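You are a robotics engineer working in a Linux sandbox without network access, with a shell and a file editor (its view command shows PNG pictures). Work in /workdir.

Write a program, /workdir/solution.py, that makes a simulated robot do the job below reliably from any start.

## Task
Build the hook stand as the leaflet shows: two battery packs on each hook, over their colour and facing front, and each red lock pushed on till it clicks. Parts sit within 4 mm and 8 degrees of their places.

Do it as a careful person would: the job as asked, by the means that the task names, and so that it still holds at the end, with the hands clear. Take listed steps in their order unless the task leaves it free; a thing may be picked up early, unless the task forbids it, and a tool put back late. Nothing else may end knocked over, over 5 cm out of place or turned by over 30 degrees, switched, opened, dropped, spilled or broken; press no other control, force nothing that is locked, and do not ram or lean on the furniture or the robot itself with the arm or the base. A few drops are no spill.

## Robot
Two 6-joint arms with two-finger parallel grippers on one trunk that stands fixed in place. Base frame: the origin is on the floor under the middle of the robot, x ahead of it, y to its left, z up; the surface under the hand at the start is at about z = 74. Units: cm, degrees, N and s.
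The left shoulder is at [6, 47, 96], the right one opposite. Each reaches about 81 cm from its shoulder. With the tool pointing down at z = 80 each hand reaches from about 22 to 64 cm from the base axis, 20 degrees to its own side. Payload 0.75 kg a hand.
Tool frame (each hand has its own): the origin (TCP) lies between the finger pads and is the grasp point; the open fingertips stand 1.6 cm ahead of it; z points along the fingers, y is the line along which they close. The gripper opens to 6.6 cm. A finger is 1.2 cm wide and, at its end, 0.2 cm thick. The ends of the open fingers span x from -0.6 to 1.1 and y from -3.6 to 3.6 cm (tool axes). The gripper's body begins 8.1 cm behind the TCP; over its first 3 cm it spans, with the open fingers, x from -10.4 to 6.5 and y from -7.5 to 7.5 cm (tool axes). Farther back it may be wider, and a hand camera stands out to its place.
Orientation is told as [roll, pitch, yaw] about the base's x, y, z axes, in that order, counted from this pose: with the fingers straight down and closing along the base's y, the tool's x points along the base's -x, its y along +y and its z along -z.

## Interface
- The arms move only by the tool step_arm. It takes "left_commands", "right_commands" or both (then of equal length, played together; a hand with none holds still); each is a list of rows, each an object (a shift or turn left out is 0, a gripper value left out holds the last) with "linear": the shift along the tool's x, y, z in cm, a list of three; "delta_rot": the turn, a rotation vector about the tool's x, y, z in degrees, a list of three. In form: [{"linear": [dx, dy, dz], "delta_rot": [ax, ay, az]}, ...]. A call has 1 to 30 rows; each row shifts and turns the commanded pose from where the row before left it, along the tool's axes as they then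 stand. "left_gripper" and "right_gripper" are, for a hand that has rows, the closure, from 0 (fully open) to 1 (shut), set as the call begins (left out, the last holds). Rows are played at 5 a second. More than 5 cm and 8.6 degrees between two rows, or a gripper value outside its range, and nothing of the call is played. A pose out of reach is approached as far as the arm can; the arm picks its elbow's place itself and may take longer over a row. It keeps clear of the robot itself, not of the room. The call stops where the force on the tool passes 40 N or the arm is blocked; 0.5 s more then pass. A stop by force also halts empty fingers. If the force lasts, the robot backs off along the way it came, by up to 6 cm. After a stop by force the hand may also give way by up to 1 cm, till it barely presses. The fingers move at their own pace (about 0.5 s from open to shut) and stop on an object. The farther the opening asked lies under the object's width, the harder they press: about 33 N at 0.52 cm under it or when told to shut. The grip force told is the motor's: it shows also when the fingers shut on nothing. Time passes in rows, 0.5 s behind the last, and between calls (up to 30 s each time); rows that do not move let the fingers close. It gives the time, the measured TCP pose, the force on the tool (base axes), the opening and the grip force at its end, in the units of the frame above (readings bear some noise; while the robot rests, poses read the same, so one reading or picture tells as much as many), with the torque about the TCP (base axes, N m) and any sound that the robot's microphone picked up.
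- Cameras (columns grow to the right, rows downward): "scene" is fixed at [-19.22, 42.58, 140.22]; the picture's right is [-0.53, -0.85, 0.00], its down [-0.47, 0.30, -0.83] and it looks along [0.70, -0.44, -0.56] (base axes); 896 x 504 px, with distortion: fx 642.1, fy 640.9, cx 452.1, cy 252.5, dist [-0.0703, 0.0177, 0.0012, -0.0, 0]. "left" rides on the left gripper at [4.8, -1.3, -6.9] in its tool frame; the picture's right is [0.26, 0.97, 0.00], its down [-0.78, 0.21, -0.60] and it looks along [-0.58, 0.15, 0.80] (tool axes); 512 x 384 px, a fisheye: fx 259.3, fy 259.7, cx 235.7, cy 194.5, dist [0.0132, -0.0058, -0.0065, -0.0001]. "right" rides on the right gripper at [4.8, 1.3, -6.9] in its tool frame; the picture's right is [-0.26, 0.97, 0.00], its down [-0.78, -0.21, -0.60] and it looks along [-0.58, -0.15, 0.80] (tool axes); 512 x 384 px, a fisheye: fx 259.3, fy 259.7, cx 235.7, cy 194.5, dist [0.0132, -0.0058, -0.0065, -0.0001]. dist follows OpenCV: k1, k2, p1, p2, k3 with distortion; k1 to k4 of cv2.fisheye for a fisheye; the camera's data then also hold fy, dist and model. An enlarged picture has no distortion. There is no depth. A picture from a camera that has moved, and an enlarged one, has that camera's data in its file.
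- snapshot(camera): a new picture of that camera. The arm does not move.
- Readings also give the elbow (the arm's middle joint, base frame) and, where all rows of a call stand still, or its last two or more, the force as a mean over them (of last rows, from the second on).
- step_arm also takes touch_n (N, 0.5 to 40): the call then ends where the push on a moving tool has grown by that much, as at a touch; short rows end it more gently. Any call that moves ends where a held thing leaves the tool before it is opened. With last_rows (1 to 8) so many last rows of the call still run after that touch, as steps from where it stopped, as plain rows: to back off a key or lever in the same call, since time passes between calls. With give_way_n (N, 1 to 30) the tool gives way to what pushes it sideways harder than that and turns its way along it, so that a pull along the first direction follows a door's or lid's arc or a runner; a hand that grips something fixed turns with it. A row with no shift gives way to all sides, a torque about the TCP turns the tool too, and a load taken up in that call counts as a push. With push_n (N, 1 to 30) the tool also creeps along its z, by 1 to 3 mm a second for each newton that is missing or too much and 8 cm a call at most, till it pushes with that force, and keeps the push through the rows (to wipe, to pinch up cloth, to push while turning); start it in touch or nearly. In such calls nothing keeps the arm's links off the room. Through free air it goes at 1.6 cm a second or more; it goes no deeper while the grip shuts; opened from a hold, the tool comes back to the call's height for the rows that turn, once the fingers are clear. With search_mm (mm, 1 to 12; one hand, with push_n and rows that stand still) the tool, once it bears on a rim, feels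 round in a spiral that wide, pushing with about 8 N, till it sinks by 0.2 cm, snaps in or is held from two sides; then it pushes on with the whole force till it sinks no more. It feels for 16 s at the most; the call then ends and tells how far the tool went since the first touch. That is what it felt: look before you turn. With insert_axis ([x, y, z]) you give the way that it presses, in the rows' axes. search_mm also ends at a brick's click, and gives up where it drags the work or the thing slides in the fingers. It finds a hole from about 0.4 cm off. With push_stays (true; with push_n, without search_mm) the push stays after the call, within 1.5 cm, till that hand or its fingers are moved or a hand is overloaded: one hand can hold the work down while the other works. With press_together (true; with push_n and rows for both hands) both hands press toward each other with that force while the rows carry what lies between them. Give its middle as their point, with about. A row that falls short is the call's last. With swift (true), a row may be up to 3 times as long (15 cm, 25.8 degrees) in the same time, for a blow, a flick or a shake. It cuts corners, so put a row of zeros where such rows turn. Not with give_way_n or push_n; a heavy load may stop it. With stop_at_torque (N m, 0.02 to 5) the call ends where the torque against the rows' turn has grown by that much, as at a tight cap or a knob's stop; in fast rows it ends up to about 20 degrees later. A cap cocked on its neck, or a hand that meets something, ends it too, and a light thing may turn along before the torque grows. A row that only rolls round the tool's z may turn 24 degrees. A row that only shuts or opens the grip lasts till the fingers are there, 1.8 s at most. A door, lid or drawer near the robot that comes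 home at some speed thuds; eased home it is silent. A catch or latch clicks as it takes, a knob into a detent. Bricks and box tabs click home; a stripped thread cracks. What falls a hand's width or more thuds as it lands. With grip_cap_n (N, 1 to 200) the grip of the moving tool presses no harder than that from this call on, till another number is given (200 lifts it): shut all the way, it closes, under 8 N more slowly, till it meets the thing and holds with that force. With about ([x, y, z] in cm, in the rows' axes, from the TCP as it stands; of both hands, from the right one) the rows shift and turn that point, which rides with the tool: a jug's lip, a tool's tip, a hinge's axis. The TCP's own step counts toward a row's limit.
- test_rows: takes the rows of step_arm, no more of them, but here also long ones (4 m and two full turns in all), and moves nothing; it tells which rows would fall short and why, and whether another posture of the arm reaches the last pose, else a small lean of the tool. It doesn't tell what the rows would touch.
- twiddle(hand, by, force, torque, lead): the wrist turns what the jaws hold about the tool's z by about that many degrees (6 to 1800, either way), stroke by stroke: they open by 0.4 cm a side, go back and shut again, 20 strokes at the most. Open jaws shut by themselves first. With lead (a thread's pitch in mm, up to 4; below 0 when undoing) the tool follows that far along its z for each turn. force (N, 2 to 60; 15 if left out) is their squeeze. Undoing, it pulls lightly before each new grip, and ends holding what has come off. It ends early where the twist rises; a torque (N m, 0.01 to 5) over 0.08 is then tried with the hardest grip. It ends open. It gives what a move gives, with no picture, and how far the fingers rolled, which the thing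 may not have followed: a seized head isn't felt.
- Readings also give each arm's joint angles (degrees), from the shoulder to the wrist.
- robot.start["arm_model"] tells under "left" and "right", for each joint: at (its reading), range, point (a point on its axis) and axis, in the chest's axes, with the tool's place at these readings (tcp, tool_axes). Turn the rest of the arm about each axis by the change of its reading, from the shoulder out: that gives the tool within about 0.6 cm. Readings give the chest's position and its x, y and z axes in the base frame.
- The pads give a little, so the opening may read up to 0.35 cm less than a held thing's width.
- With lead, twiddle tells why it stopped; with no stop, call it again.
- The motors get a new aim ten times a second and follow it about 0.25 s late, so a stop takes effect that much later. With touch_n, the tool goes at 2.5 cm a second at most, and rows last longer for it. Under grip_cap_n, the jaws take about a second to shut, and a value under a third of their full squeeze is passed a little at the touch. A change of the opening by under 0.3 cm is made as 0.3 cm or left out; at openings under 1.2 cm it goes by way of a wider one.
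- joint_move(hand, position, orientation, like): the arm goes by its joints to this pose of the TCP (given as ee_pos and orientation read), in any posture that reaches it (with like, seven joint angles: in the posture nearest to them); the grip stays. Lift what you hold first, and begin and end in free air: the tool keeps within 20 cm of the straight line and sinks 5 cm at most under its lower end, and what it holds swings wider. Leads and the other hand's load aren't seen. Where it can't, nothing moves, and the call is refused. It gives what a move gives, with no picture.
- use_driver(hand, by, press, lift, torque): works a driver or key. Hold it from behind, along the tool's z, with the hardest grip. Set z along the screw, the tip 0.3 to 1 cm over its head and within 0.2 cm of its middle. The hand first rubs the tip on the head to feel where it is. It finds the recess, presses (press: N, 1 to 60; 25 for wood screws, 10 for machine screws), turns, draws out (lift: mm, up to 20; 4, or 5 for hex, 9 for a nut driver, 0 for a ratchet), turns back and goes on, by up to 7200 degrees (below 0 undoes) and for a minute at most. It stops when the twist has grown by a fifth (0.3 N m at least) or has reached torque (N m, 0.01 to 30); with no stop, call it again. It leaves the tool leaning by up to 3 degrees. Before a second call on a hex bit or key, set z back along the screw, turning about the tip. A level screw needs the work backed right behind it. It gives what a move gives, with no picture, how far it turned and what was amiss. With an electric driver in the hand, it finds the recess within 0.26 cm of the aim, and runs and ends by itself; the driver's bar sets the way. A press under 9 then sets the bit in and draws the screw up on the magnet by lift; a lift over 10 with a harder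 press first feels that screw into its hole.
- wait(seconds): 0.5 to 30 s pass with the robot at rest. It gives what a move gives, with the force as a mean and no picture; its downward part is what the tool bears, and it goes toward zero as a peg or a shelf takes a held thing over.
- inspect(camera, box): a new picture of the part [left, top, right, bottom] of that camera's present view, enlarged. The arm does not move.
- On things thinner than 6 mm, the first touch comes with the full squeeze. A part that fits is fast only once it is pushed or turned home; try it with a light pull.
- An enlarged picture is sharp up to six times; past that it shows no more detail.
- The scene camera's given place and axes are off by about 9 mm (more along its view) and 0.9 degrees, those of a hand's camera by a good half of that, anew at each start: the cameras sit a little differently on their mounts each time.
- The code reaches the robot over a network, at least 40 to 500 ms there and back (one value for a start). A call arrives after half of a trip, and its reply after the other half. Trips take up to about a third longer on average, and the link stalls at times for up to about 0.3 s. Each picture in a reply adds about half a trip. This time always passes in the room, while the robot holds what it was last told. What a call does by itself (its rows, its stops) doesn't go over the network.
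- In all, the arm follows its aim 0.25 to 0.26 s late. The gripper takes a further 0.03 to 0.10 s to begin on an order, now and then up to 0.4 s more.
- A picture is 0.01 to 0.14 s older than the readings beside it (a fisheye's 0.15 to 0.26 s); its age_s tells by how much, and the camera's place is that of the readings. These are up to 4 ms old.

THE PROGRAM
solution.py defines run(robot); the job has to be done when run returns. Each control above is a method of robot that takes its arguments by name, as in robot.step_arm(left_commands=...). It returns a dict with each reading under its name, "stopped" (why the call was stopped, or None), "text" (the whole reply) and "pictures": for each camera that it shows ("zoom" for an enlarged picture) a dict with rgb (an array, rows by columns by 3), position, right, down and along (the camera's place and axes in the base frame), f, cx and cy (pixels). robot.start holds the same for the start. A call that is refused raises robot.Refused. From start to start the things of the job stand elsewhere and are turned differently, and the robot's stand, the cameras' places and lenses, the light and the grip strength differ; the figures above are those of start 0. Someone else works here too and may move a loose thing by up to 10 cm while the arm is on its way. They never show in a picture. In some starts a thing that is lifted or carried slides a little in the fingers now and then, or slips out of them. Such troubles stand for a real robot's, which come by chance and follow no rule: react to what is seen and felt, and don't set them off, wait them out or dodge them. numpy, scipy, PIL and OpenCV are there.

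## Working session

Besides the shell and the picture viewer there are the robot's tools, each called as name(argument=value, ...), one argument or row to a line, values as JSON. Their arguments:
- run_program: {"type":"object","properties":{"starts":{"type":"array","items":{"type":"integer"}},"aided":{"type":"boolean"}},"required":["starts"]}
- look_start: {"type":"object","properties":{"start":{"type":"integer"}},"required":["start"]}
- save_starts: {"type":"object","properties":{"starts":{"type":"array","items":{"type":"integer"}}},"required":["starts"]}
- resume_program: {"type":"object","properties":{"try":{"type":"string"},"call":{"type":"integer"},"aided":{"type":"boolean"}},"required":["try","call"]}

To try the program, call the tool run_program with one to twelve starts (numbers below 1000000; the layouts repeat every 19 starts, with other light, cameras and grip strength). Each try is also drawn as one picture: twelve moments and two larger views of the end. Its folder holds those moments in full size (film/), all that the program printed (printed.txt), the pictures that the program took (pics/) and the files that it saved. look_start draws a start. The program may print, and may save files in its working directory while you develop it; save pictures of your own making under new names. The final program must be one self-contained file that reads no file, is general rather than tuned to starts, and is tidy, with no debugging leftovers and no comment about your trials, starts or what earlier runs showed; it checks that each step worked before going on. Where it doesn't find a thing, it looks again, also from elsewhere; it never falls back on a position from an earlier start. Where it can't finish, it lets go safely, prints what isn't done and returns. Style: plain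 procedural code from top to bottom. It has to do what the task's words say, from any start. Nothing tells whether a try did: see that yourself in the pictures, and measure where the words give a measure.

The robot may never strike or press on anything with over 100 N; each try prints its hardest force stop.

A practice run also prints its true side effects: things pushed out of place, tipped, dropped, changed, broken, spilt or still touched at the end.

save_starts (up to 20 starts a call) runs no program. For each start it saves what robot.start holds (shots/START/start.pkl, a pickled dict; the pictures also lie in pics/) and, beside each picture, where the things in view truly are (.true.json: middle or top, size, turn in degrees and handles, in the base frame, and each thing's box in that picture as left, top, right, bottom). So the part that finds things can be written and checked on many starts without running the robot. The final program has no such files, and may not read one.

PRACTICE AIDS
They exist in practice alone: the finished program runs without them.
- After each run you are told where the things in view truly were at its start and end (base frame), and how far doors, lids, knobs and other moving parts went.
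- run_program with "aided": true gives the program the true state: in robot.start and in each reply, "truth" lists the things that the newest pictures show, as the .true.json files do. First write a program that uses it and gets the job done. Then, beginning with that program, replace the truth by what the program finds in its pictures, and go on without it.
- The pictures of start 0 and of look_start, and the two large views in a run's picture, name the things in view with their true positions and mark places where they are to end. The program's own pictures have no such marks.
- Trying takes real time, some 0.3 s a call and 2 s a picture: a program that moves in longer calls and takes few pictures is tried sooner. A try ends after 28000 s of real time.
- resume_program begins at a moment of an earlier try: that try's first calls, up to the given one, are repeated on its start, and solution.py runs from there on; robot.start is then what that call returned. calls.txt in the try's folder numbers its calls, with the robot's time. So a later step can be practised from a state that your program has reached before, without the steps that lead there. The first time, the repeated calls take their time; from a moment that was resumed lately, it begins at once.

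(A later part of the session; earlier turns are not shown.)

run_program(
  starts=[4,6,26,10,49,12,13,52,53,16,55,94],
  aided=true,
)

```text
start 4: the program ran to its end; ended at 1715 s after 1080 calls; force stops 0; side effects: none; picture: runs/025_start4/film.png
truly, at the start (base frame, cm): notched crossbar middle [31.7, -14.9, 76.3], turned 97.0 degrees; display hook middle [55.3, -22.2, 79.5], turned -90.0 degrees; battery pack middle [59.3, 39.5, 79.5], turned -90.0 degrees; battery pack middle [48.3, 22.3, 79.5], turned -90.0 degrees; display hook middle [55.3, -28.0, 79.5], turned -90.0 degrees; battery pack middle [59.3, 30.9, 79.5], turned -90.0 degrees; battery pack middle [37.3, 39.5, 79.5], turned -90.0 degrees; display hook middle [55.3, -33.8, 79.5], turned -90.0 degrees; battery pack middle [48.3, 30.9, 79.5], turned -90.0 degrees; battery pack middle [37.3, 22.3, 79.5], turned -90.0 degrees; display hook middle [55.3, -39.6, 79.5], turned -90.0 degrees; battery pack middle [59.3, 22.3, 79.5], turned -90.0 degrees; battery pack middle [48.3, 39.5, 79.5], turned -90.0 degrees; stop lock middle [42.3, -22.2, 75.7], turned -90.0 degrees; stop lock middle [42.3, -28.0, 75.7], turned -90.0 degrees; stop lock middle [42.3, -33.8, 75.7], turned -90.0 degrees
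truly, at the end (base frame, cm): notched crossbar middle [55.6, 0.0, 90.9], turned 90.0 degrees; display hook middle [51.5, 11.0, 90.9], turned -90.0 degrees; battery pack middle [50.0, 11.0, 86.4], turned -90.0 degrees; battery pack middle [52.6, 11.0, 86.4], turned -90.0 degrees; display hook middle [51.5, 3.7, 90.9], turned -90.0 degrees; battery pack middle [50.2, 3.7, 86.4], turned -90.0 degrees; battery pack middle [52.5, 3.7, 86.4], turned -90.0 degrees; display hook middle [51.5, -3.6, 90.9], turned -90.0 degrees; battery pack middle [50.1, -3.6, 86.4], turned -90.0 degrees; battery pack middle [52.5, -3.6, 86.4], turned -90.0 degrees; display hook middle [51.5, -11.1, 90.9], turned -90.0 degrees; battery pack middle [50.2, -11.1, 86.4], turned -90.0 degrees; battery pack middle [52.5, -11.1, 86.4], turned -90.0 degrees; stop lock middle [46.7, 11.0, 90.2], turned 90.0 degrees; stop lock middle [46.7, 3.7, 90.2], turned 90.0 degrees; stop lock middle [46.7, -3.6, 90.2], turned -90.0 degrees
The hook stand is built.
 [c1080 p516 1813s cpu302]

start 6: the program ran to its end; ended at 1668 s after 1022 calls; force stops 0; side effects: none; picture: runs/025_start6/film.png
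truly, at the start (base frame, cm): notched crossbar middle [31.7, -12.1, 76.3], turned 81.0 degrees; display hook middle [55.3, -22.2, 79.5], turned -90.0 degrees; battery pack middle [59.3, 39.5, 79.5], turned -90.0 degrees; battery pack middle [48.3, 22.3, 79.5], turned -90.0 degrees; display hook middle [55.3, -28.0, 79.5], turned -90.0 degrees; battery pack middle [59.3, 30.9, 79.5], turned -90.0 degrees; battery pack middle [37.3, 39.5, 79.5], turned -90.0 degrees; display hook middle [55.3, -33.8, 79.5], turned -90.0 degrees; battery pack middle [48.3, 30.9, 79.5], turned -90.0 degrees; battery pack middle [37.3, 22.3, 79.5], turned -90.0 degrees; display hook middle [55.3, -39.6, 79.5], turned -90.0 degrees; battery pack middle [59.3, 22.3, 79.5], turned -90.0 degrees; battery pack middle [48.3, 39.5, 79.5], turned -90.0 degrees; stop lock middle [42.3, -22.2, 75.7], turned -90.0 degrees; stop lock middle [42.3, -28.0, 75.7], turned -90.0 degrees; stop lock middle [42.3, -33.8, 75.7], turned -90.0 degrees
truly, at the end (base frame, cm): notched crossbar middle [55.6, 0.0, 90.9], turned 90.0 degrees; display hook middle [51.5, 11.0, 90.9], turned -90.0 degrees; battery pack middle [50.0, 11.0, 86.4], turned -90.0 degrees; battery pack middle [52.6, 11.0, 86.4], turned -90.0 degrees; display hook middle [51.5, 3.8, 90.9], turned -90.0 degrees; battery pack middle [50.1, 3.8, 86.4], turned -90.0 degrees; battery pack middle [52.6, 3.8, 86.4], turned -90.0 degrees; display hook middle [51.5, -3.7, 90.9], turned -90.0 degrees; battery pack middle [50.1, -3.7, 86.4], turned -90.0 degrees; battery pack middle [52.5, -3.7, 86.4], turned -90.0 degrees; display hook middle [51.5, -11.0, 90.9], turned -90.0 degrees; battery pack middle [50.2, -11.0, 86.4], turned -90.0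 degrees; battery pack middle [52.4, -11.0, 86.4], turned -90.0 degrees; stop lock middle [46.7, 11.0, 90.2], turned 90.0 degrees; stop lock middle [46.7, 3.8, 90.2], turned -90.0 degrees; stop lock middle [46.7, -3.7, 90.2], turned -90.0 degrees
The hook stand is built.
 [c1022 p498 1789s cpu312]

start 26: the program ran to its end; ended at 1955 s after 1045 calls; force stops 0; side effects: none; picture: runs/025_start26/film.png
truly, at the start (base frame, cm): notched crossbar middle [33.3, -0.2, 76.3], turned 86.0 degrees; display hook middle [55.3, -17.2, 79.5], turned -90.0 degrees; battery pack middle [59.3, 44.5, 79.5], turned -90.0 degrees; battery pack middle [48.3, 27.3, 79.5], turned -90.0 degrees; display hook middle [55.3, -23.0, 79.5], turned -90.0 degrees; battery pack middle [59.3, 37.5, 79.5], turned -90.0 degrees; battery pack middle [37.3, 44.5, 79.5], turned -90.0 degrees; display hook middle [55.3, -28.8, 79.5], turned -90.0 degrees; battery pack middle [48.3, 35.9, 79.5], turned -90.0 degrees; battery pack middle [37.3, 27.3, 79.5], turned -90.0 degrees; display hook middle [55.3, -34.6, 79.5], turned -90.0 degrees; battery pack middle [59.3, 27.3, 79.5], turned -90.0 degrees; battery pack middle [48.3, 44.5, 79.5], turned -90.0 degrees; stop lock middle [42.3, -17.2, 75.7], turned -90.0 degrees; stop lock middle [42.3, -23.0, 75.7], turned -90.0 degrees; stop lock middle [42.3, -28.8, 75.7], turned -90.0 degrees
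truly, at the end (base frame, cm): notched crossbar middle [55.6, 5.0, 90.9], turned 90.0 degrees; display hook middle [51.6, 16.2, 90.9], turned -90.0 degrees; battery pack middle [50.3, 16.2, 86.4], turned -90.0 degrees; battery pack middle [52.6, 16.2, 86.4], turned -90.0 degrees; display hook middle [51.6, 8.7, 90.9], turned -90.0 degrees; battery pack middle [50.2, 8.7, 86.4], turned -90.0 degrees; battery pack middle [52.6, 8.7, 86.4], turned -90.0 degrees; display hook middle [51.6, 1.4, 90.9], turned -90.0 degrees; battery pack middle [50.3, 1.4, 86.4], turned -90.0 degrees; battery pack middle [52.6, 1.4, 86.4], turned -90.0 degrees; display hook middle [51.6, -6.1, 90.9], turned -90.0 degrees; battery pack middle [50.3, -6.1, 86.4], turned -90.0 degrees; battery pack middle [52.6, -6.1, 86.4], turned -90.0 degrees; stop lock middle [46.8, 16.2, 90.2], turned 90.0 degrees; stop lock middle [46.8, 8.7, 90.2], turned 90.0 degrees; stop lock middle [46.8, 1.4, 90.2], turned -90.0 degrees
The hook stand is built.
 [c1045 p516 2016s cpu346]

start 10: the program ran to its end; ended at 1867 s after 1102 calls; force stops 0; side effects: none; picture: runs/025_start10/film.png
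truly, at the start (base frame, cm): notched crossbar middle [37.6, 2.3, 76.3], turned 95.0 degrees; display hook middle [60.3, -12.2, 79.5], turned -90.0 degrees; battery pack middle [64.3, 49.5, 79.5], turned -90.0 degrees; battery pack middle [53.3, 32.3, 79.5], turned -90.0 degrees; display hook middle [60.3, -18.0, 79.5], turned -90.0 degrees; battery pack middle [64.3, 40.9, 79.5], turned -90.0 degrees; battery pack middle [42.3, 49.5, 79.5], turned -90.0 degrees; display hook middle [60.3, -23.8, 79.5], turned -90.0 degrees; battery pack middle [53.3, 40.9, 79.5], turned -90.0 degrees; battery pack middle [42.3, 32.3, 79.5], turned -90.0 degrees; display hook middle [60.3, -29.6, 79.5], turned -90.0 degrees; battery pack middle [64.3, 32.3, 79.5], turned -90.0 degrees; battery pack middle [53.3, 49.5, 79.5], turned -90.0 degrees; stop lock middle [47.3, -12.2, 75.7], turned -90.0 degrees; stop lock middle [47.3, -18.0, 75.7], turned -90.0 degrees; stop lock middle [47.3, -23.8, 75.7], turned -90.0 degrees
truly, at the end (base frame, cm): notched crossbar middle [60.6, 9.9, 90.9], turned 90.0 degrees; display hook middle [56.6, 21.0, 90.9], turned -90.0 degrees; battery pack middle [55.2, 21.0, 86.4], turned -90.0 degrees; battery pack middle [57.8, 21.0, 86.4], turned -90.0 degrees; display hook middle [56.6, 13.7, 90.9], turned -90.0 degrees; battery pack middle [55.3, 13.7, 86.4], turned -90.0 degrees; battery pack middle [57.6, 13.7, 86.4], turned -90.0 degrees; display hook middle [56.6, 6.3, 90.9], turned -90.0 degrees; battery pack middle [55.4, 6.3, 86.4], turned -90.0 degrees; battery pack middle [57.6, 6.3, 86.4], turned -90.0 degrees; display hook middle [56.6, -1.1, 90.9], turned -90.0 degrees; battery pack middle [55.3, -1.1, 86.4], turned -90.0 degrees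; battery pack middle [57.7, -1.1, 86.4], turned -90.0 degrees; stop lock middle [51.8, 21.0, 90.2], turned 90.0 degrees; stop lock middle [51.8, 13.7, 90.2], turned 87.0 degrees; stop lock middle [51.8, 6.3, 90.2], turned 90.0 degrees
The hook stand is built.
 [c1102 p534 1947s cpu327]

start 49: the program ran to its end; ended at 1862 s after 1070 calls; force stops 0; side effects: none; picture: runs/025_start49/film.png
truly, at the start (base frame, cm): notched crossbar middle [30.8, -5.0, 76.3], turned -90.0 degrees; display hook middle [50.3, -27.2, 79.5], turned -90.0 degrees; battery pack middle [54.3, 34.5, 79.5], turned -90.0 degrees; battery pack middle [43.3, 17.3, 79.5], turned -90.0 degrees; display hook middle [50.3, -33.0, 79.5], turned -90.0 degrees; battery pack middle [54.3, 25.9, 79.5], turned -90.0 degrees; battery pack middle [32.3, 34.5, 79.5], turned -90.0 degrees; display hook middle [50.3, -38.8, 79.5], turned -90.0 degrees; battery pack middle [43.3, 25.9, 79.5], turned -90.0 degrees; battery pack middle [32.3, 17.3, 79.5], turned -90.0 degrees; display hook middle [50.3, -44.6, 79.5], turned -90.0 degrees; battery pack middle [54.3, 17.3, 79.5], turned -90.0 degrees; battery pack middle [43.3, 34.5, 79.5], turned -90.0 degrees; stop lock middle [37.3, -27.2, 75.7], turned -90.0 degrees; stop lock middle [37.3, -33.0, 75.7], turned -90.0 degrees; stop lock middle [37.3, -38.8, 75.7], turned -90.0 degrees
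truly, at the end (base frame, cm): notched crossbar middle [50.6, -5.0, 90.9], turned 90.0 degrees; display hook middle [46.6, 6.0, 90.9], turned -90.0 degrees; battery pack middle [45.2, 6.0, 86.4], turned -90.0 degrees; battery pack middle [47.7, 6.0, 86.4], turned -90.0 degrees; display hook middle [46.6, -1.2, 90.9], turned -90.0 degrees; battery pack middle [45.2, -1.2, 86.4], turned -90.0 degrees; battery pack middle [47.5, -1.2, 86.4], turned -90.0 degrees; display hook middle [46.6, -8.7, 90.9], turned -90.0 degrees; battery pack middle [45.3, -8.7, 86.4], turned -90.0 degrees; battery pack middle [47.6, -8.7, 86.4], turned -90.0 degrees; display hook middle [46.6, -16.1, 90.9], turned -90.0 degrees; battery pack middle [45.2, -16.1, 86.4], turned -90.0 degrees; battery pack middle [47.6, -16.1, 86.4], turned -90.0 degrees; stop lock middle [41.8, 6.0, 90.2], turned 90.0 degrees; stop lock middle [41.8, -1.2, 90.2], turned -90.0 degrees; stop lock middle [41.8, -8.7, 90.2], turned -90.0 degrees
The hook stand is built.
 [c1070 p519 1965s cpu365]

start 12: the program ran to its end; ended at 1792 s after 1042 calls; force stops 0; side effects: none; picture: runs/025_start12/film.png
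truly, at the start (base frame, cm): notched crossbar middle [30.8, -5.0, 76.3], turned -90.0 degrees; display hook middle [50.3, -27.2, 79.5], turned -90.0 degrees; battery pack middle [54.3, 34.5, 79.5], turned -90.0 degrees; battery pack middle [43.3, 17.3, 79.5], turned -90.0 degrees; display hook middle [50.3, -33.0, 79.5], turned -90.0 degrees; battery pack middle [54.3, 25.9, 79.5], turned -90.0 degrees; battery pack middle [32.3, 34.5, 79.5], turned -90.0 degrees; display hook middle [50.3, -38.8, 79.5], turned -90.0 degrees; battery pack middle [43.3, 25.9, 79.5], turned -90.0 degrees; battery pack middle [32.3, 17.3, 79.5], turned -90.0 degrees; display hook middle [50.3, -44.6, 79.5], turned -90.0 degrees; battery pack middle [54.3, 17.3, 79.5], turned -90.0 degrees; battery pack middle [43.3, 34.5, 79.5], turned -90.0 degrees; stop lock middle [37.3, -27.2, 75.7], turned -90.0 degrees; stop lock middle [37.3, -33.0, 75.7], turned -90.0 degrees; stop lock middle [37.3, -38.8, 75.7], turned -90.0 degrees
truly, at the end (base frame, cm): notched crossbar middle [50.6, -5.1, 90.9], turned -90.0 degrees; display hook middle [46.5, 6.0, 90.9], turned -90.0 degrees; battery pack middle [45.3, 6.0, 86.4], turned -90.0 degrees; battery pack middle [47.5, 6.0, 86.4], turned -90.0 degrees; display hook middle [46.5, -1.5, 90.9], turned -90.0 degrees; battery pack middle [45.2, -1.5, 86.4], turned -90.0 degrees; battery pack middle [47.4, -1.5, 86.4], turned -90.0 degrees; display hook middle [46.5, -8.7, 90.9], turned -90.0 degrees; battery pack middle [45.3, -8.7, 86.4], turned -90.0 degrees; battery pack middle [47.6, -8.7, 86.4], turned -90.0 degrees; display hook middle [46.5, -16.2, 90.9], turned -90.0 degrees; battery pack middle [45.2, -16.2, 86.4], turned -90.0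 degrees; battery pack middle [47.6, -16.2, 86.4], turned -90.0 degrees; stop lock middle [41.8, 6.0, 90.2], turned 88.0 degrees; stop lock middle [41.8, -1.5, 90.2], turned -90.0 degrees; stop lock middle [41.8, -8.7, 90.2], turned -90.0 degrees
The hook stand is built.
 [c1042 p516 1850s cpu301]

start 13: the program ran to its end; ended at 1690 s after 1084 calls; force stops 0; side effects: none; picture: runs/025_start13/film.png
truly, at the start (base frame, cm): notched crossbar middle [33.4, 3.1, 74.8], turned 80.0 degrees; display hook middle [60.3, -27.2, 79.5], turned -90.0 degrees; battery pack middle [64.3, 34.5, 79.5], turned -90.0 degrees; battery pack middle [53.3, 17.3, 79.5], turned -90.0 degrees; display hook middle [60.3, -33.0, 79.5], turned -90.0 degrees; battery pack middle [64.3, 25.9, 79.5], turned -90.0 degrees; battery pack middle [42.3, 34.5, 79.5], turned -90.0 degrees; display hook middle [60.3, -38.8, 79.5], turned -90.0 degrees; battery pack middle [53.3, 25.9, 79.5], turned -90.0 degrees; battery pack middle [42.3, 17.3, 79.5], turned -90.0 degrees; display hook middle [60.3, -44.6, 79.5], turned -90.0 degrees; battery pack middle [64.3, 17.3, 79.5], turned -90.0 degrees; battery pack middle [53.3, 34.5, 79.5], turned -90.0 degrees; stop lock middle [47.3, -27.2, 75.7], turned -90.0 degrees; stop lock middle [47.3, -33.0, 75.7], turned -90.0 degrees; stop lock middle [47.3, -38.8, 75.7], turned -90.0 degrees
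truly, at the end (base frame, cm): notched crossbar middle [60.6, -4.9, 90.9], turned -90.0 degrees; display hook middle [56.6, 6.2, 90.9], turned -90.0 degrees; battery pack middle [55.2, 6.2, 86.4], turned -90.0 degrees; battery pack middle [57.6, 6.2, 86.4], turned -90.0 degrees; display hook middle [56.6, -1.1, 90.9], turned -90.0 degrees; battery pack middle [55.2, -1.1, 86.4], turned -90.0 degrees; battery pack middle [57.7, -1.1, 86.4], turned -90.0 degrees; display hook middle [56.6, -8.5, 90.9], turned -90.0 degrees; battery pack middle [55.4, -8.5, 86.4], turned -90.0 degrees; battery pack middle [57.5, -8.5, 86.4], turned -90.0 degrees; display hook middle [56.6, -16.1, 90.9], turned -90.0 degrees; battery pack middle [55.3, -16.1, 86.4], turned -90.0 degrees; battery pack middle [57.6, -16.1, 86.4], turned -90.0 degrees; stop lock middle [51.8, 6.2, 90.2], turned 89.0 degrees; stop lock middle [51.8, -1.1, 90.2], turned -90.0 degrees; stop lock middle [51.8, -8.5, 90.2], turned -90.0 degrees
The hook stand is built.
 [c1084 p531 1813s cpu292]

start 52: the program ran to its end; ended at 1568 s after 1086 calls; force stops 0; side effects: none; picture: runs/025_start52/film.png
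truly, at the start (base frame, cm): notched crossbar middle [30.8, -10.0, 76.3], turned -90.0 degrees; display hook middle [50.3, -32.2, 79.5], turned -90.0 degrees; battery pack middle [54.3, 29.5, 79.5], turned -90.0 degrees; battery pack middle [43.3, 12.3, 79.5], turned -90.0 degrees; display hook middle [50.3, -38.0, 79.5], turned -90.0 degrees; battery pack middle [54.3, 20.9, 79.5], turned -90.0 degrees; battery pack middle [32.3, 29.5, 79.5], turned -90.0 degrees; display hook middle [50.3, -43.8, 79.5], turned -90.0 degrees; battery pack middle [43.3, 20.9, 79.5], turned -90.0 degrees; battery pack middle [32.3, 12.3, 79.5], turned -90.0 degrees; display hook middle [50.3, -49.6, 79.5], turned -90.0 degrees; battery pack middle [54.3, 12.3, 79.5], turned -90.0 degrees; battery pack middle [43.3, 29.5, 79.5], turned -90.0 degrees; stop lock middle [37.3, -32.2, 75.7], turned -90.0 degrees; stop lock middle [37.3, -38.0, 75.7], turned -90.0 degrees; stop lock middle [37.3, -43.8, 75.7], turned -90.0 degrees
truly, at the end (base frame, cm): notched crossbar middle [50.6, -9.9, 90.9], turned 90.0 degrees; display hook middle [46.6, 1.2, 90.9], turned -90.0 degrees; battery pack middle [45.2, 1.2, 86.4], turned -90.0 degrees; battery pack middle [47.6, 1.2, 86.4], turned -90.0 degrees; display hook middle [46.6, -6.1, 90.9], turned -90.0 degrees; battery pack middle [45.2, -6.1, 86.4], turned -90.0 degrees; battery pack middle [47.6, -6.1, 86.4], turned -90.0 degrees; display hook middle [46.6, -13.5, 90.9], turned -90.0 degrees; battery pack middle [45.2, -13.5, 86.4], turned -90.0 degrees; battery pack middle [47.6, -13.5, 86.4], turned -90.0 degrees; display hook middle [46.6, -20.9, 90.9], turned -90.0 degrees; battery pack middle [45.2, -20.9, 86.4], turned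 -90.0 degrees; battery pack middle [47.6, -20.9, 86.4], turned -90.0 degrees; stop lock middle [41.8, 1.2, 90.2], turned -90.0 degrees; stop lock middle [41.8, -6.1, 90.2], turned -90.0 degrees; stop lock middle [41.8, -13.5, 90.2], turned -90.0 degrees
The hook stand is built.
 [c1086 p545 1761s cpu318]

start 53: the program ran to its end; ended at 1673 s after 1035 calls; force stops 0; side effects: none; picture: runs/025_start53/film.png
truly, at the start (base frame, cm): notched crossbar middle [30.8, 5.0, 76.3], turned -90.0 degrees; display hook middle [50.3, -17.2, 79.5], turned -90.0 degrees; battery pack middle [54.3, 44.5, 79.5], turned -90.0 degrees; battery pack middle [43.3, 27.3, 79.5], turned -90.0 degrees; display hook middle [50.3, -23.0, 79.5], turned -90.0 degrees; battery pack middle [54.3, 35.9, 79.5], turned -90.0 degrees; battery pack middle [32.3, 44.5, 79.5], turned -90.0 degrees; display hook middle [50.3, -28.8, 79.5], turned -90.0 degrees; battery pack middle [43.3, 35.9, 79.5], turned -90.0 degrees; battery pack middle [32.3, 27.3, 79.5], turned -90.0 degrees; display hook middle [50.3, -34.6, 79.5], turned -90.0 degrees; battery pack middle [54.3, 27.3, 79.5], turned -90.0 degrees; battery pack middle [43.3, 44.5, 79.5], turned -90.0 degrees; stop lock middle [37.3, -17.2, 75.7], turned -90.0 degrees; stop lock middle [37.3, -23.0, 75.7], turned -90.0 degrees; stop lock middle [37.3, -28.8, 75.7], turned -90.0 degrees
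truly, at the end (base frame, cm): notched crossbar middle [50.6, 5.0, 90.9], turned -90.0 degrees; display hook middle [46.6, 16.0, 90.9], turned -90.0 degrees; battery pack middle [45.3, 16.0, 86.4], turned -90.0 degrees; battery pack middle [47.7, 16.0, 86.4], turned -90.0 degrees; display hook middle [46.6, 8.6, 90.9], turned -90.0 degrees; battery pack middle [45.2, 8.6, 86.4], turned -90.0 degrees; battery pack middle [47.7, 8.6, 86.4], turned -90.0 degrees; display hook middle [46.6, 1.4, 90.9], turned -90.0 degrees; battery pack middle [45.3, 1.4, 86.4], turned -90.0 degrees; battery pack middle [47.5, 1.4, 86.4], turned -90.0 degrees; display hook middle [46.6, -6.1, 90.9], turned -90.0 degrees; battery pack middle [45.1, -6.1, 86.4], turned -90.0 degrees; battery pack middle [47.5, -6.1, 86.4], turned -90.0 degrees; stop lock middle [41.8, 16.0, 90.2], turned 90.0 degrees; stop lock middle [41.8, 8.6, 90.2], turned 90.0 degrees; stop lock middle [41.8, 1.4, 90.2], turned -90.0 degrees
The hook stand is built.
 [c1035 p509 1779s cpu319]

start 16: the program ran to its end; ended at 1919 s after 1137 calls; force stops 0; side effects: none; picture: runs/025_start16/film.png
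truly, at the start (base frame, cm): notched crossbar middle [40.8, 0.0, 76.3], turned -90.0 degrees; display hook middle [60.3, -22.2, 79.5], turned -90.0 degrees; battery pack middle [64.3, 39.5, 79.5], turned -90.0 degrees; battery pack middle [53.3, 22.3, 79.5], turned -90.0 degrees; display hook middle [60.3, -28.0, 79.5], turned -90.0 degrees; battery pack middle [64.3, 30.9, 79.5], turned -90.0 degrees; battery pack middle [42.3, 39.5, 79.5], turned -90.0 degrees; display hook middle [60.3, -33.8, 79.5], turned -90.0 degrees; battery pack middle [53.3, 30.9, 79.5], turned -90.0 degrees; battery pack middle [42.3, 22.3, 79.5], turned -90.0 degrees; display hook middle [60.3, -39.6, 79.5], turned -90.0 degrees; battery pack middle [64.3, 22.3, 79.5], turned -90.0 degrees; battery pack middle [53.3, 39.5, 79.5], turned -90.0 degrees; stop lock middle [47.3, -22.2, 75.7], turned -90.0 degrees; stop lock middle [47.3, -28.0, 75.7], turned -90.0 degrees; stop lock middle [47.3, -33.8, 75.7], turned -90.0 degrees
truly, at the end (base frame, cm): notched crossbar middle [60.6, 0.1, 90.9], turned -90.0 degrees; display hook middle [56.6, 11.1, 90.9], turned -90.0 degrees; battery pack middle [55.2, 11.1, 86.4], turned -90.0 degrees; battery pack middle [57.7, 11.1, 86.4], turned -90.0 degrees; display hook middle [56.6, 3.8, 90.9], turned -90.0 degrees; battery pack middle [55.2, 3.8, 86.4], turned -90.0 degrees; battery pack middle [57.6, 3.8, 86.4], turned -90.0 degrees; display hook middle [56.6, -3.6, 90.9], turned -90.0 degrees; battery pack middle [55.2, -3.6, 86.4], turned -90.0 degrees; battery pack middle [57.7, -3.6, 86.4], turned -90.0 degrees; display hook middle [56.6, -11.1, 90.9], turned -90.0 degrees; battery pack middle [55.2, -11.1, 86.4], turned -90.0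 degrees; battery pack middle [57.6, -11.1, 86.4], turned -90.0 degrees; stop lock middle [51.8, 11.1, 90.2], turned 90.0 degrees; stop lock middle [51.8, 3.8, 90.2], turned 90.0 degrees; stop lock middle [51.8, -3.5, 90.2], turned -90.0 degrees
The hook stand is built.
 [c1137 p547 1987s cpu331]

start 55: the program ran to its end; ended at 1647 s after 1022 calls; force stops 0; side effects: none; picture: runs/025_start55/film.png
truly, at the start (base frame, cm): notched crossbar middle [30.8, 0.0, 76.3], turned -90.0 degrees; display hook middle [50.3, -22.2, 79.5], turned -90.0 degrees; battery pack middle [54.3, 39.5, 79.5], turned -90.0 degrees; battery pack middle [43.3, 22.3, 79.5], turned -90.0 degrees; display hook middle [50.3, -28.0, 79.5], turned -90.0 degrees; battery pack middle [54.3, 30.9, 79.5], turned -90.0 degrees; battery pack middle [32.3, 39.5, 79.5], turned -90.0 degrees; display hook middle [50.3, -33.8, 79.5], turned -90.0 degrees; battery pack middle [43.3, 30.9, 79.5], turned -90.0 degrees; battery pack middle [32.3, 22.3, 79.5], turned -90.0 degrees; display hook middle [50.3, -39.6, 79.5], turned -90.0 degrees; battery pack middle [54.3, 22.3, 79.5], turned -90.0 degrees; battery pack middle [43.3, 39.5, 79.5], turned -90.0 degrees; stop lock middle [37.3, -22.2, 75.7], turned -90.0 degrees; stop lock middle [37.3, -28.0, 75.7], turned -90.0 degrees; stop lock middle [37.3, -33.8, 75.7], turned -90.0 degrees
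truly, at the end (base frame, cm): notched crossbar middle [50.6, 0.1, 90.9], turned -90.0 degrees; display hook middle [46.5, 11.1, 90.9], turned -90.0 degrees; battery pack middle [45.1, 11.1, 86.4], turned -90.0 degrees; battery pack middle [47.7, 11.1, 86.4], turned -90.0 degrees; display hook middle [46.5, 3.9, 90.9], turned -90.0 degrees; battery pack middle [45.2, 3.9, 86.4], turned -90.0 degrees; battery pack middle [47.6, 3.9, 86.4], turned -90.0 degrees; display hook middle [46.5, -3.5, 90.9], turned -90.0 degrees; battery pack middle [45.2, -3.5, 86.4], turned -90.0 degrees; battery pack middle [47.5, -3.5, 86.4], turned -90.0 degrees; display hook middle [46.5, -11.0, 90.9], turned -90.0 degrees; battery pack middle [45.3, -11.0, 86.4], turned -90.0 degrees; battery pack middle [47.6, -11.0, 86.4], turned -90.0 degrees; stop lock middle [41.8, 11.1, 90.2], turned 90.0 degrees; stop lock middle [41.8, 3.9, 90.2], turned 90.0 degrees; stop lock middle [41.8, -3.5, 90.2], turned -90.0 degrees
The hook stand is built.
 [c1022 p507 1807s cpu343]

start 94: the program ran to its end; ended at 2068 s after 1088 calls; force stops 0; side effects: none; picture: runs/025_start94/film.png
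truly, at the start (base frame, cm): notched crossbar middle [41.6, -3.5, 76.3], turned -97.0 degrees; display hook middle [65.3, -17.2, 79.5], turned -90.0 degrees; battery pack middle [69.3, 44.5, 79.5], turned -90.0 degrees; battery pack middle [58.3, 27.3, 79.5], turned -90.0 degrees; display hook middle [65.3, -23.0, 79.5], turned -90.0 degrees; battery pack middle [69.3, 35.9, 79.5], turned -90.0 degrees; battery pack middle [47.3, 44.5, 79.5], turned -90.0 degrees; display hook middle [65.3, -28.8, 79.5], turned -90.0 degrees; battery pack middle [58.3, 35.9, 79.5], turned -90.0 degrees; battery pack middle [47.3, 27.3, 79.5], turned -90.0 degrees; display hook middle [65.3, -34.6, 79.5], turned -90.0 degrees; battery pack middle [69.3, 27.3, 79.5], turned -90.0 degrees; battery pack middle [58.3, 44.5, 79.5], turned -90.0 degrees; stop lock middle [52.3, -17.2, 75.7], turned -90.0 degrees; stop lock middle [52.3, -23.0, 75.7], turned -90.0 degrees; stop lock middle [52.3, -28.8, 75.7], turned -90.0 degrees
truly, at the end (base frame, cm): notched crossbar middle [65.7, 5.1, 90.9], turned -90.0 degrees; display hook middle [61.7, 16.1, 90.9], turned -90.0 degrees; battery pack middle [60.3, 16.1, 86.4], turned -90.0 degrees; battery pack middle [62.7, 16.1, 86.4], turned -90.0 degrees; display hook middle [61.7, 8.9, 90.9], turned -90.0 degrees; battery pack middle [60.2, 8.9, 86.4], turned -90.0 degrees; battery pack middle [62.7, 8.9, 86.4], turned -90.0 degrees; display hook middle [61.7, 1.5, 90.9], turned -90.0 degrees; battery pack middle [60.4, 1.5, 86.4], turned -90.0 degrees; battery pack middle [62.7, 1.5, 86.4], turned -90.0 degrees; display hook middle [61.7, -5.9, 90.9], turned -90.0 degrees; battery pack middle [60.3, -5.9, 86.4], turned -90.0 degrees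; battery pack middle [62.7, -5.9, 86.4], turned -90.0 degrees; stop lock middle [56.9, 16.1, 90.2], turned 90.0 degrees; stop lock middle [56.9, 8.9, 90.2], turned 90.0 degrees; stop lock middle [56.9, 1.5, 90.2], turned -89.0 degrees
The hook stand is built.
 [c1088 p534 2081s cpu315]
```

```bash
cd /workdir; ls; ls src dev; grep -E "SETBACK|snap" runs/025_start*/log.txt | cut -c1-220 | head -60
```

```text
__pycache__
dev
mont.py
pics
runs
shots
solution.py
src
start0
dev:
arm1.py
ba0.py
ba1.py
ba2.py
ba3.py
cal0.py
e1.py
f_fit_old.py
fing.py
fr.py
g_search_v1.py
geo0.py
kin0.py
lg.py
model0.py
src_v1
src_v2
src_v3
src_v4
x0.py
x1.py

src:
a_base.py
b_vision.py
c_motion.py
count.txt
crop.py
d_job.py
dbg.py
e_steps.py
errs.py
f_fit.py
fin.sh
g_search.py
h_run.py
mk.sh
mock.py
refine.py
resume.txt
slides.py
view.py
x_a.py
x_b.py
x_c.py
x_d.py
x_e.py
x_f.py
runs/025_start10/log.txt:   [call 840 step_arm] ['heard: snap']
runs/025_start10/log.txt:   [call 925 step_arm] ['heard: snap']
runs/025_start10/log.txt:   [call 1012 step_arm] ['heard: snap']
runs/025_start10/log.txt:   [call 1074 step_arm] ['heard: snap']
runs/025_start12/log.txt:   [call 821 step_arm] ['heard: snap']
runs/025_start12/log.txt:   [call 886 step_arm] ['heard: snap']
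runs/025_start12/log.txt:   [call 949 step_arm] ['heard: snap']
runs/025_start12/log.txt:   [call 1013 step_arm] ['heard: snap']
runs/025_start13/log.txt:SETBACK the left arm stopped: stopped in row 5 (left hand): the held thing left the tool; the commanded pose is now the measured one [c463 p237 732s cpu143] [1.12, 6.61]
runs/025_start13/log.txt:   [call 861 step_arm] ['heard: snap']
runs/025_start13/log.txt:   [call 924 step_arm] ['heard: snap']
runs/025_start13/log.txt:   [call 992 step_arm] ['heard: snap']
runs/025_start13/log.txt:   [call 1056 step_arm] ['heard: snap']
runs/025_start16/log.txt:SETBACK the right arm stopped: stopped in row 7 (right hand): the held thing left the tool; the commanded pose is now the measured one [c48 p19 72s cpu19] [6.55, 0.0]
runs/025_start16/log.txt:SETBACK the lock 1 is not where it was thought to be [c808 p414 1358s cpu252] [3.58, 3.71]
runs/025_start16/log.txt:   [call 895 step_arm] ['heard: snap']
runs/025_start16/log.txt:   [call 982 step_arm] ['heard: snap']
runs/025_start16/log.txt:   [call 1047 step_arm] ['heard: snap']
runs/025_start16/log.txt:   [call 1110 step_arm] ['heard: snap']
runs/025_start26/log.txt:   [call 802 step_arm] ['heard: snap']
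runs/025_start26/log.txt:   [call 888 step_arm] ['heard: snap']
runs/025_start26/log.txt:   [call 950 step_arm] ['heard: snap']
runs/025_start26/log.txt:   [call 1017 step_arm] ['heard: snap']
runs/025_start4/log.txt:   [call 838 step_arm] ['heard: snap']
runs/025_start4/log.txt:   [call 923 step_arm] ['heard: snap']
runs/025_start4/log.txt:   [call 989 step_arm] ['heard: snap']
runs/025_start4/log.txt:   [call 1054 step_arm] ['heard: snap']
runs/025_start49/log.txt:SETBACK the right arm stopped: right hand out of reach, approached as far as the arm can [c451 p232 766s cpu166] [6.56, 6.6]
runs/025_start49/log.txt:   [call 844 step_arm] ['heard: snap']
runs/025_start49/log.txt:   [call 913 step_arm] ['heard: snap']
runs/025_start49/log.txt:   [call 977 step_arm] ['heard: snap']
runs/025_start49/log.txt:   [call 1042 step_arm] ['heard: snap']
runs/025_start52/log.txt:SETBACK the hook 2 is not where it was thought to be [c141 p69 204s cpu44] [6.59, 2.11]
runs/025_start52/log.txt:   [call 820 step_arm] ['heard: snap']
runs/025_start52/log.txt:   [call 886 step_arm] ['heard: snap']
runs/025_start52/log.txt:   [call 993 step_arm] ['heard: snap']
runs/025_start52/log.txt:   [call 1058 step_arm] ['heard: snap']
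runs/025_start53/log.txt:SETBACK the hook 3 does not sit right [c228 p114 344s cpu70] [4.34, 3.68]
runs/025_start53/log.txt:SETBACK the left arm cannot go straight there [c377 p196 579s cpu117] [6.55, 3.68]
runs/025_start53/log.txt:   [call 789 step_arm] ['heard: snap']
runs/025_start53/log.txt:   [call 872 step_arm] ['heard: snap']
runs/025_start53/log.txt:   [call 937 step_arm] ['heard: snap']
runs/025_start53/log.txt:SETBACK the lock 3 does not sit right [c946 p471 1614s cpu298] [0.0, 4.27]
runs/025_start53/log.txt:   [call 1008 step_arm] ['heard: snap']
runs/025_start55/log.txt:   [call 787 step_arm] ['heard: snap']
runs/025_start55/log.txt:   [call 869 step_arm] ['heard: snap']
runs/025_start55/log.txt:   [call 931 step_arm] ['heard: snap']
runs/025_start55/log.txt:   [call 995 step_arm] ['heard: snap']
runs/025_start6/log.txt:   [call 804 step_arm] ['heard: snap']
runs/025_start6/log.txt:   [call 865 step_arm] ['heard: snap']
runs/025_start6/log.txt:   [call 928 step_arm] ['heard: snap']
runs/025_start6/log.txt:   [call 994 step_arm] ['heard: snap']
runs/025_start94/log.txt:   [call 836 step_arm] ['heard: snap']
runs/025_start94/log.txt:SETBACK the lock 2 is not where it was thought to be [c850 p435 1626s cpu271] [5.06, 3.7]
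runs/025_start94/log.txt:   [call 934 step_arm] ['heard: snap']
runs/025_start94/log.txt:   [call 996 step_arm] ['heard: snap']
runs/025_start94/log.txt:   [call 1061 step_arm] ['heard: snap']
```

```bash
cd /workdir; cat src/fin.sh; wc -l src/*.py
```

```text
#!/bin/bash
# fin.sh: the final build, without the practice lines
cd /workdir/src; cat a_base.py b_vision.py c_motion.py d_job.py e_steps.py f_fit.py g_search.py h_run.py | grep -v '  #D$' > ../solution.py; python -m py_compile ../solution.py
   323 src/a_base.py
   372 src/b_vision.py
   497 src/c_motion.py
     6 src/crop.py
    95 src/d_job.py
   155 src/dbg.py
   315 src/e_steps.py
    28 src/errs.py
   269 src/f_fit.py
   256 src/g_search.py
   140 src/h_run.py
   100 src/mock.py
    49 src/refine.py
    21 src/slides.py
    36 src/view.py
     9 src/x_a.py
    29 src/x_b.py
    23 src/x_c.py
    14 src/x_d.py
    49 src/x_e.py
    38 src/x_f.py
  2824 total
```

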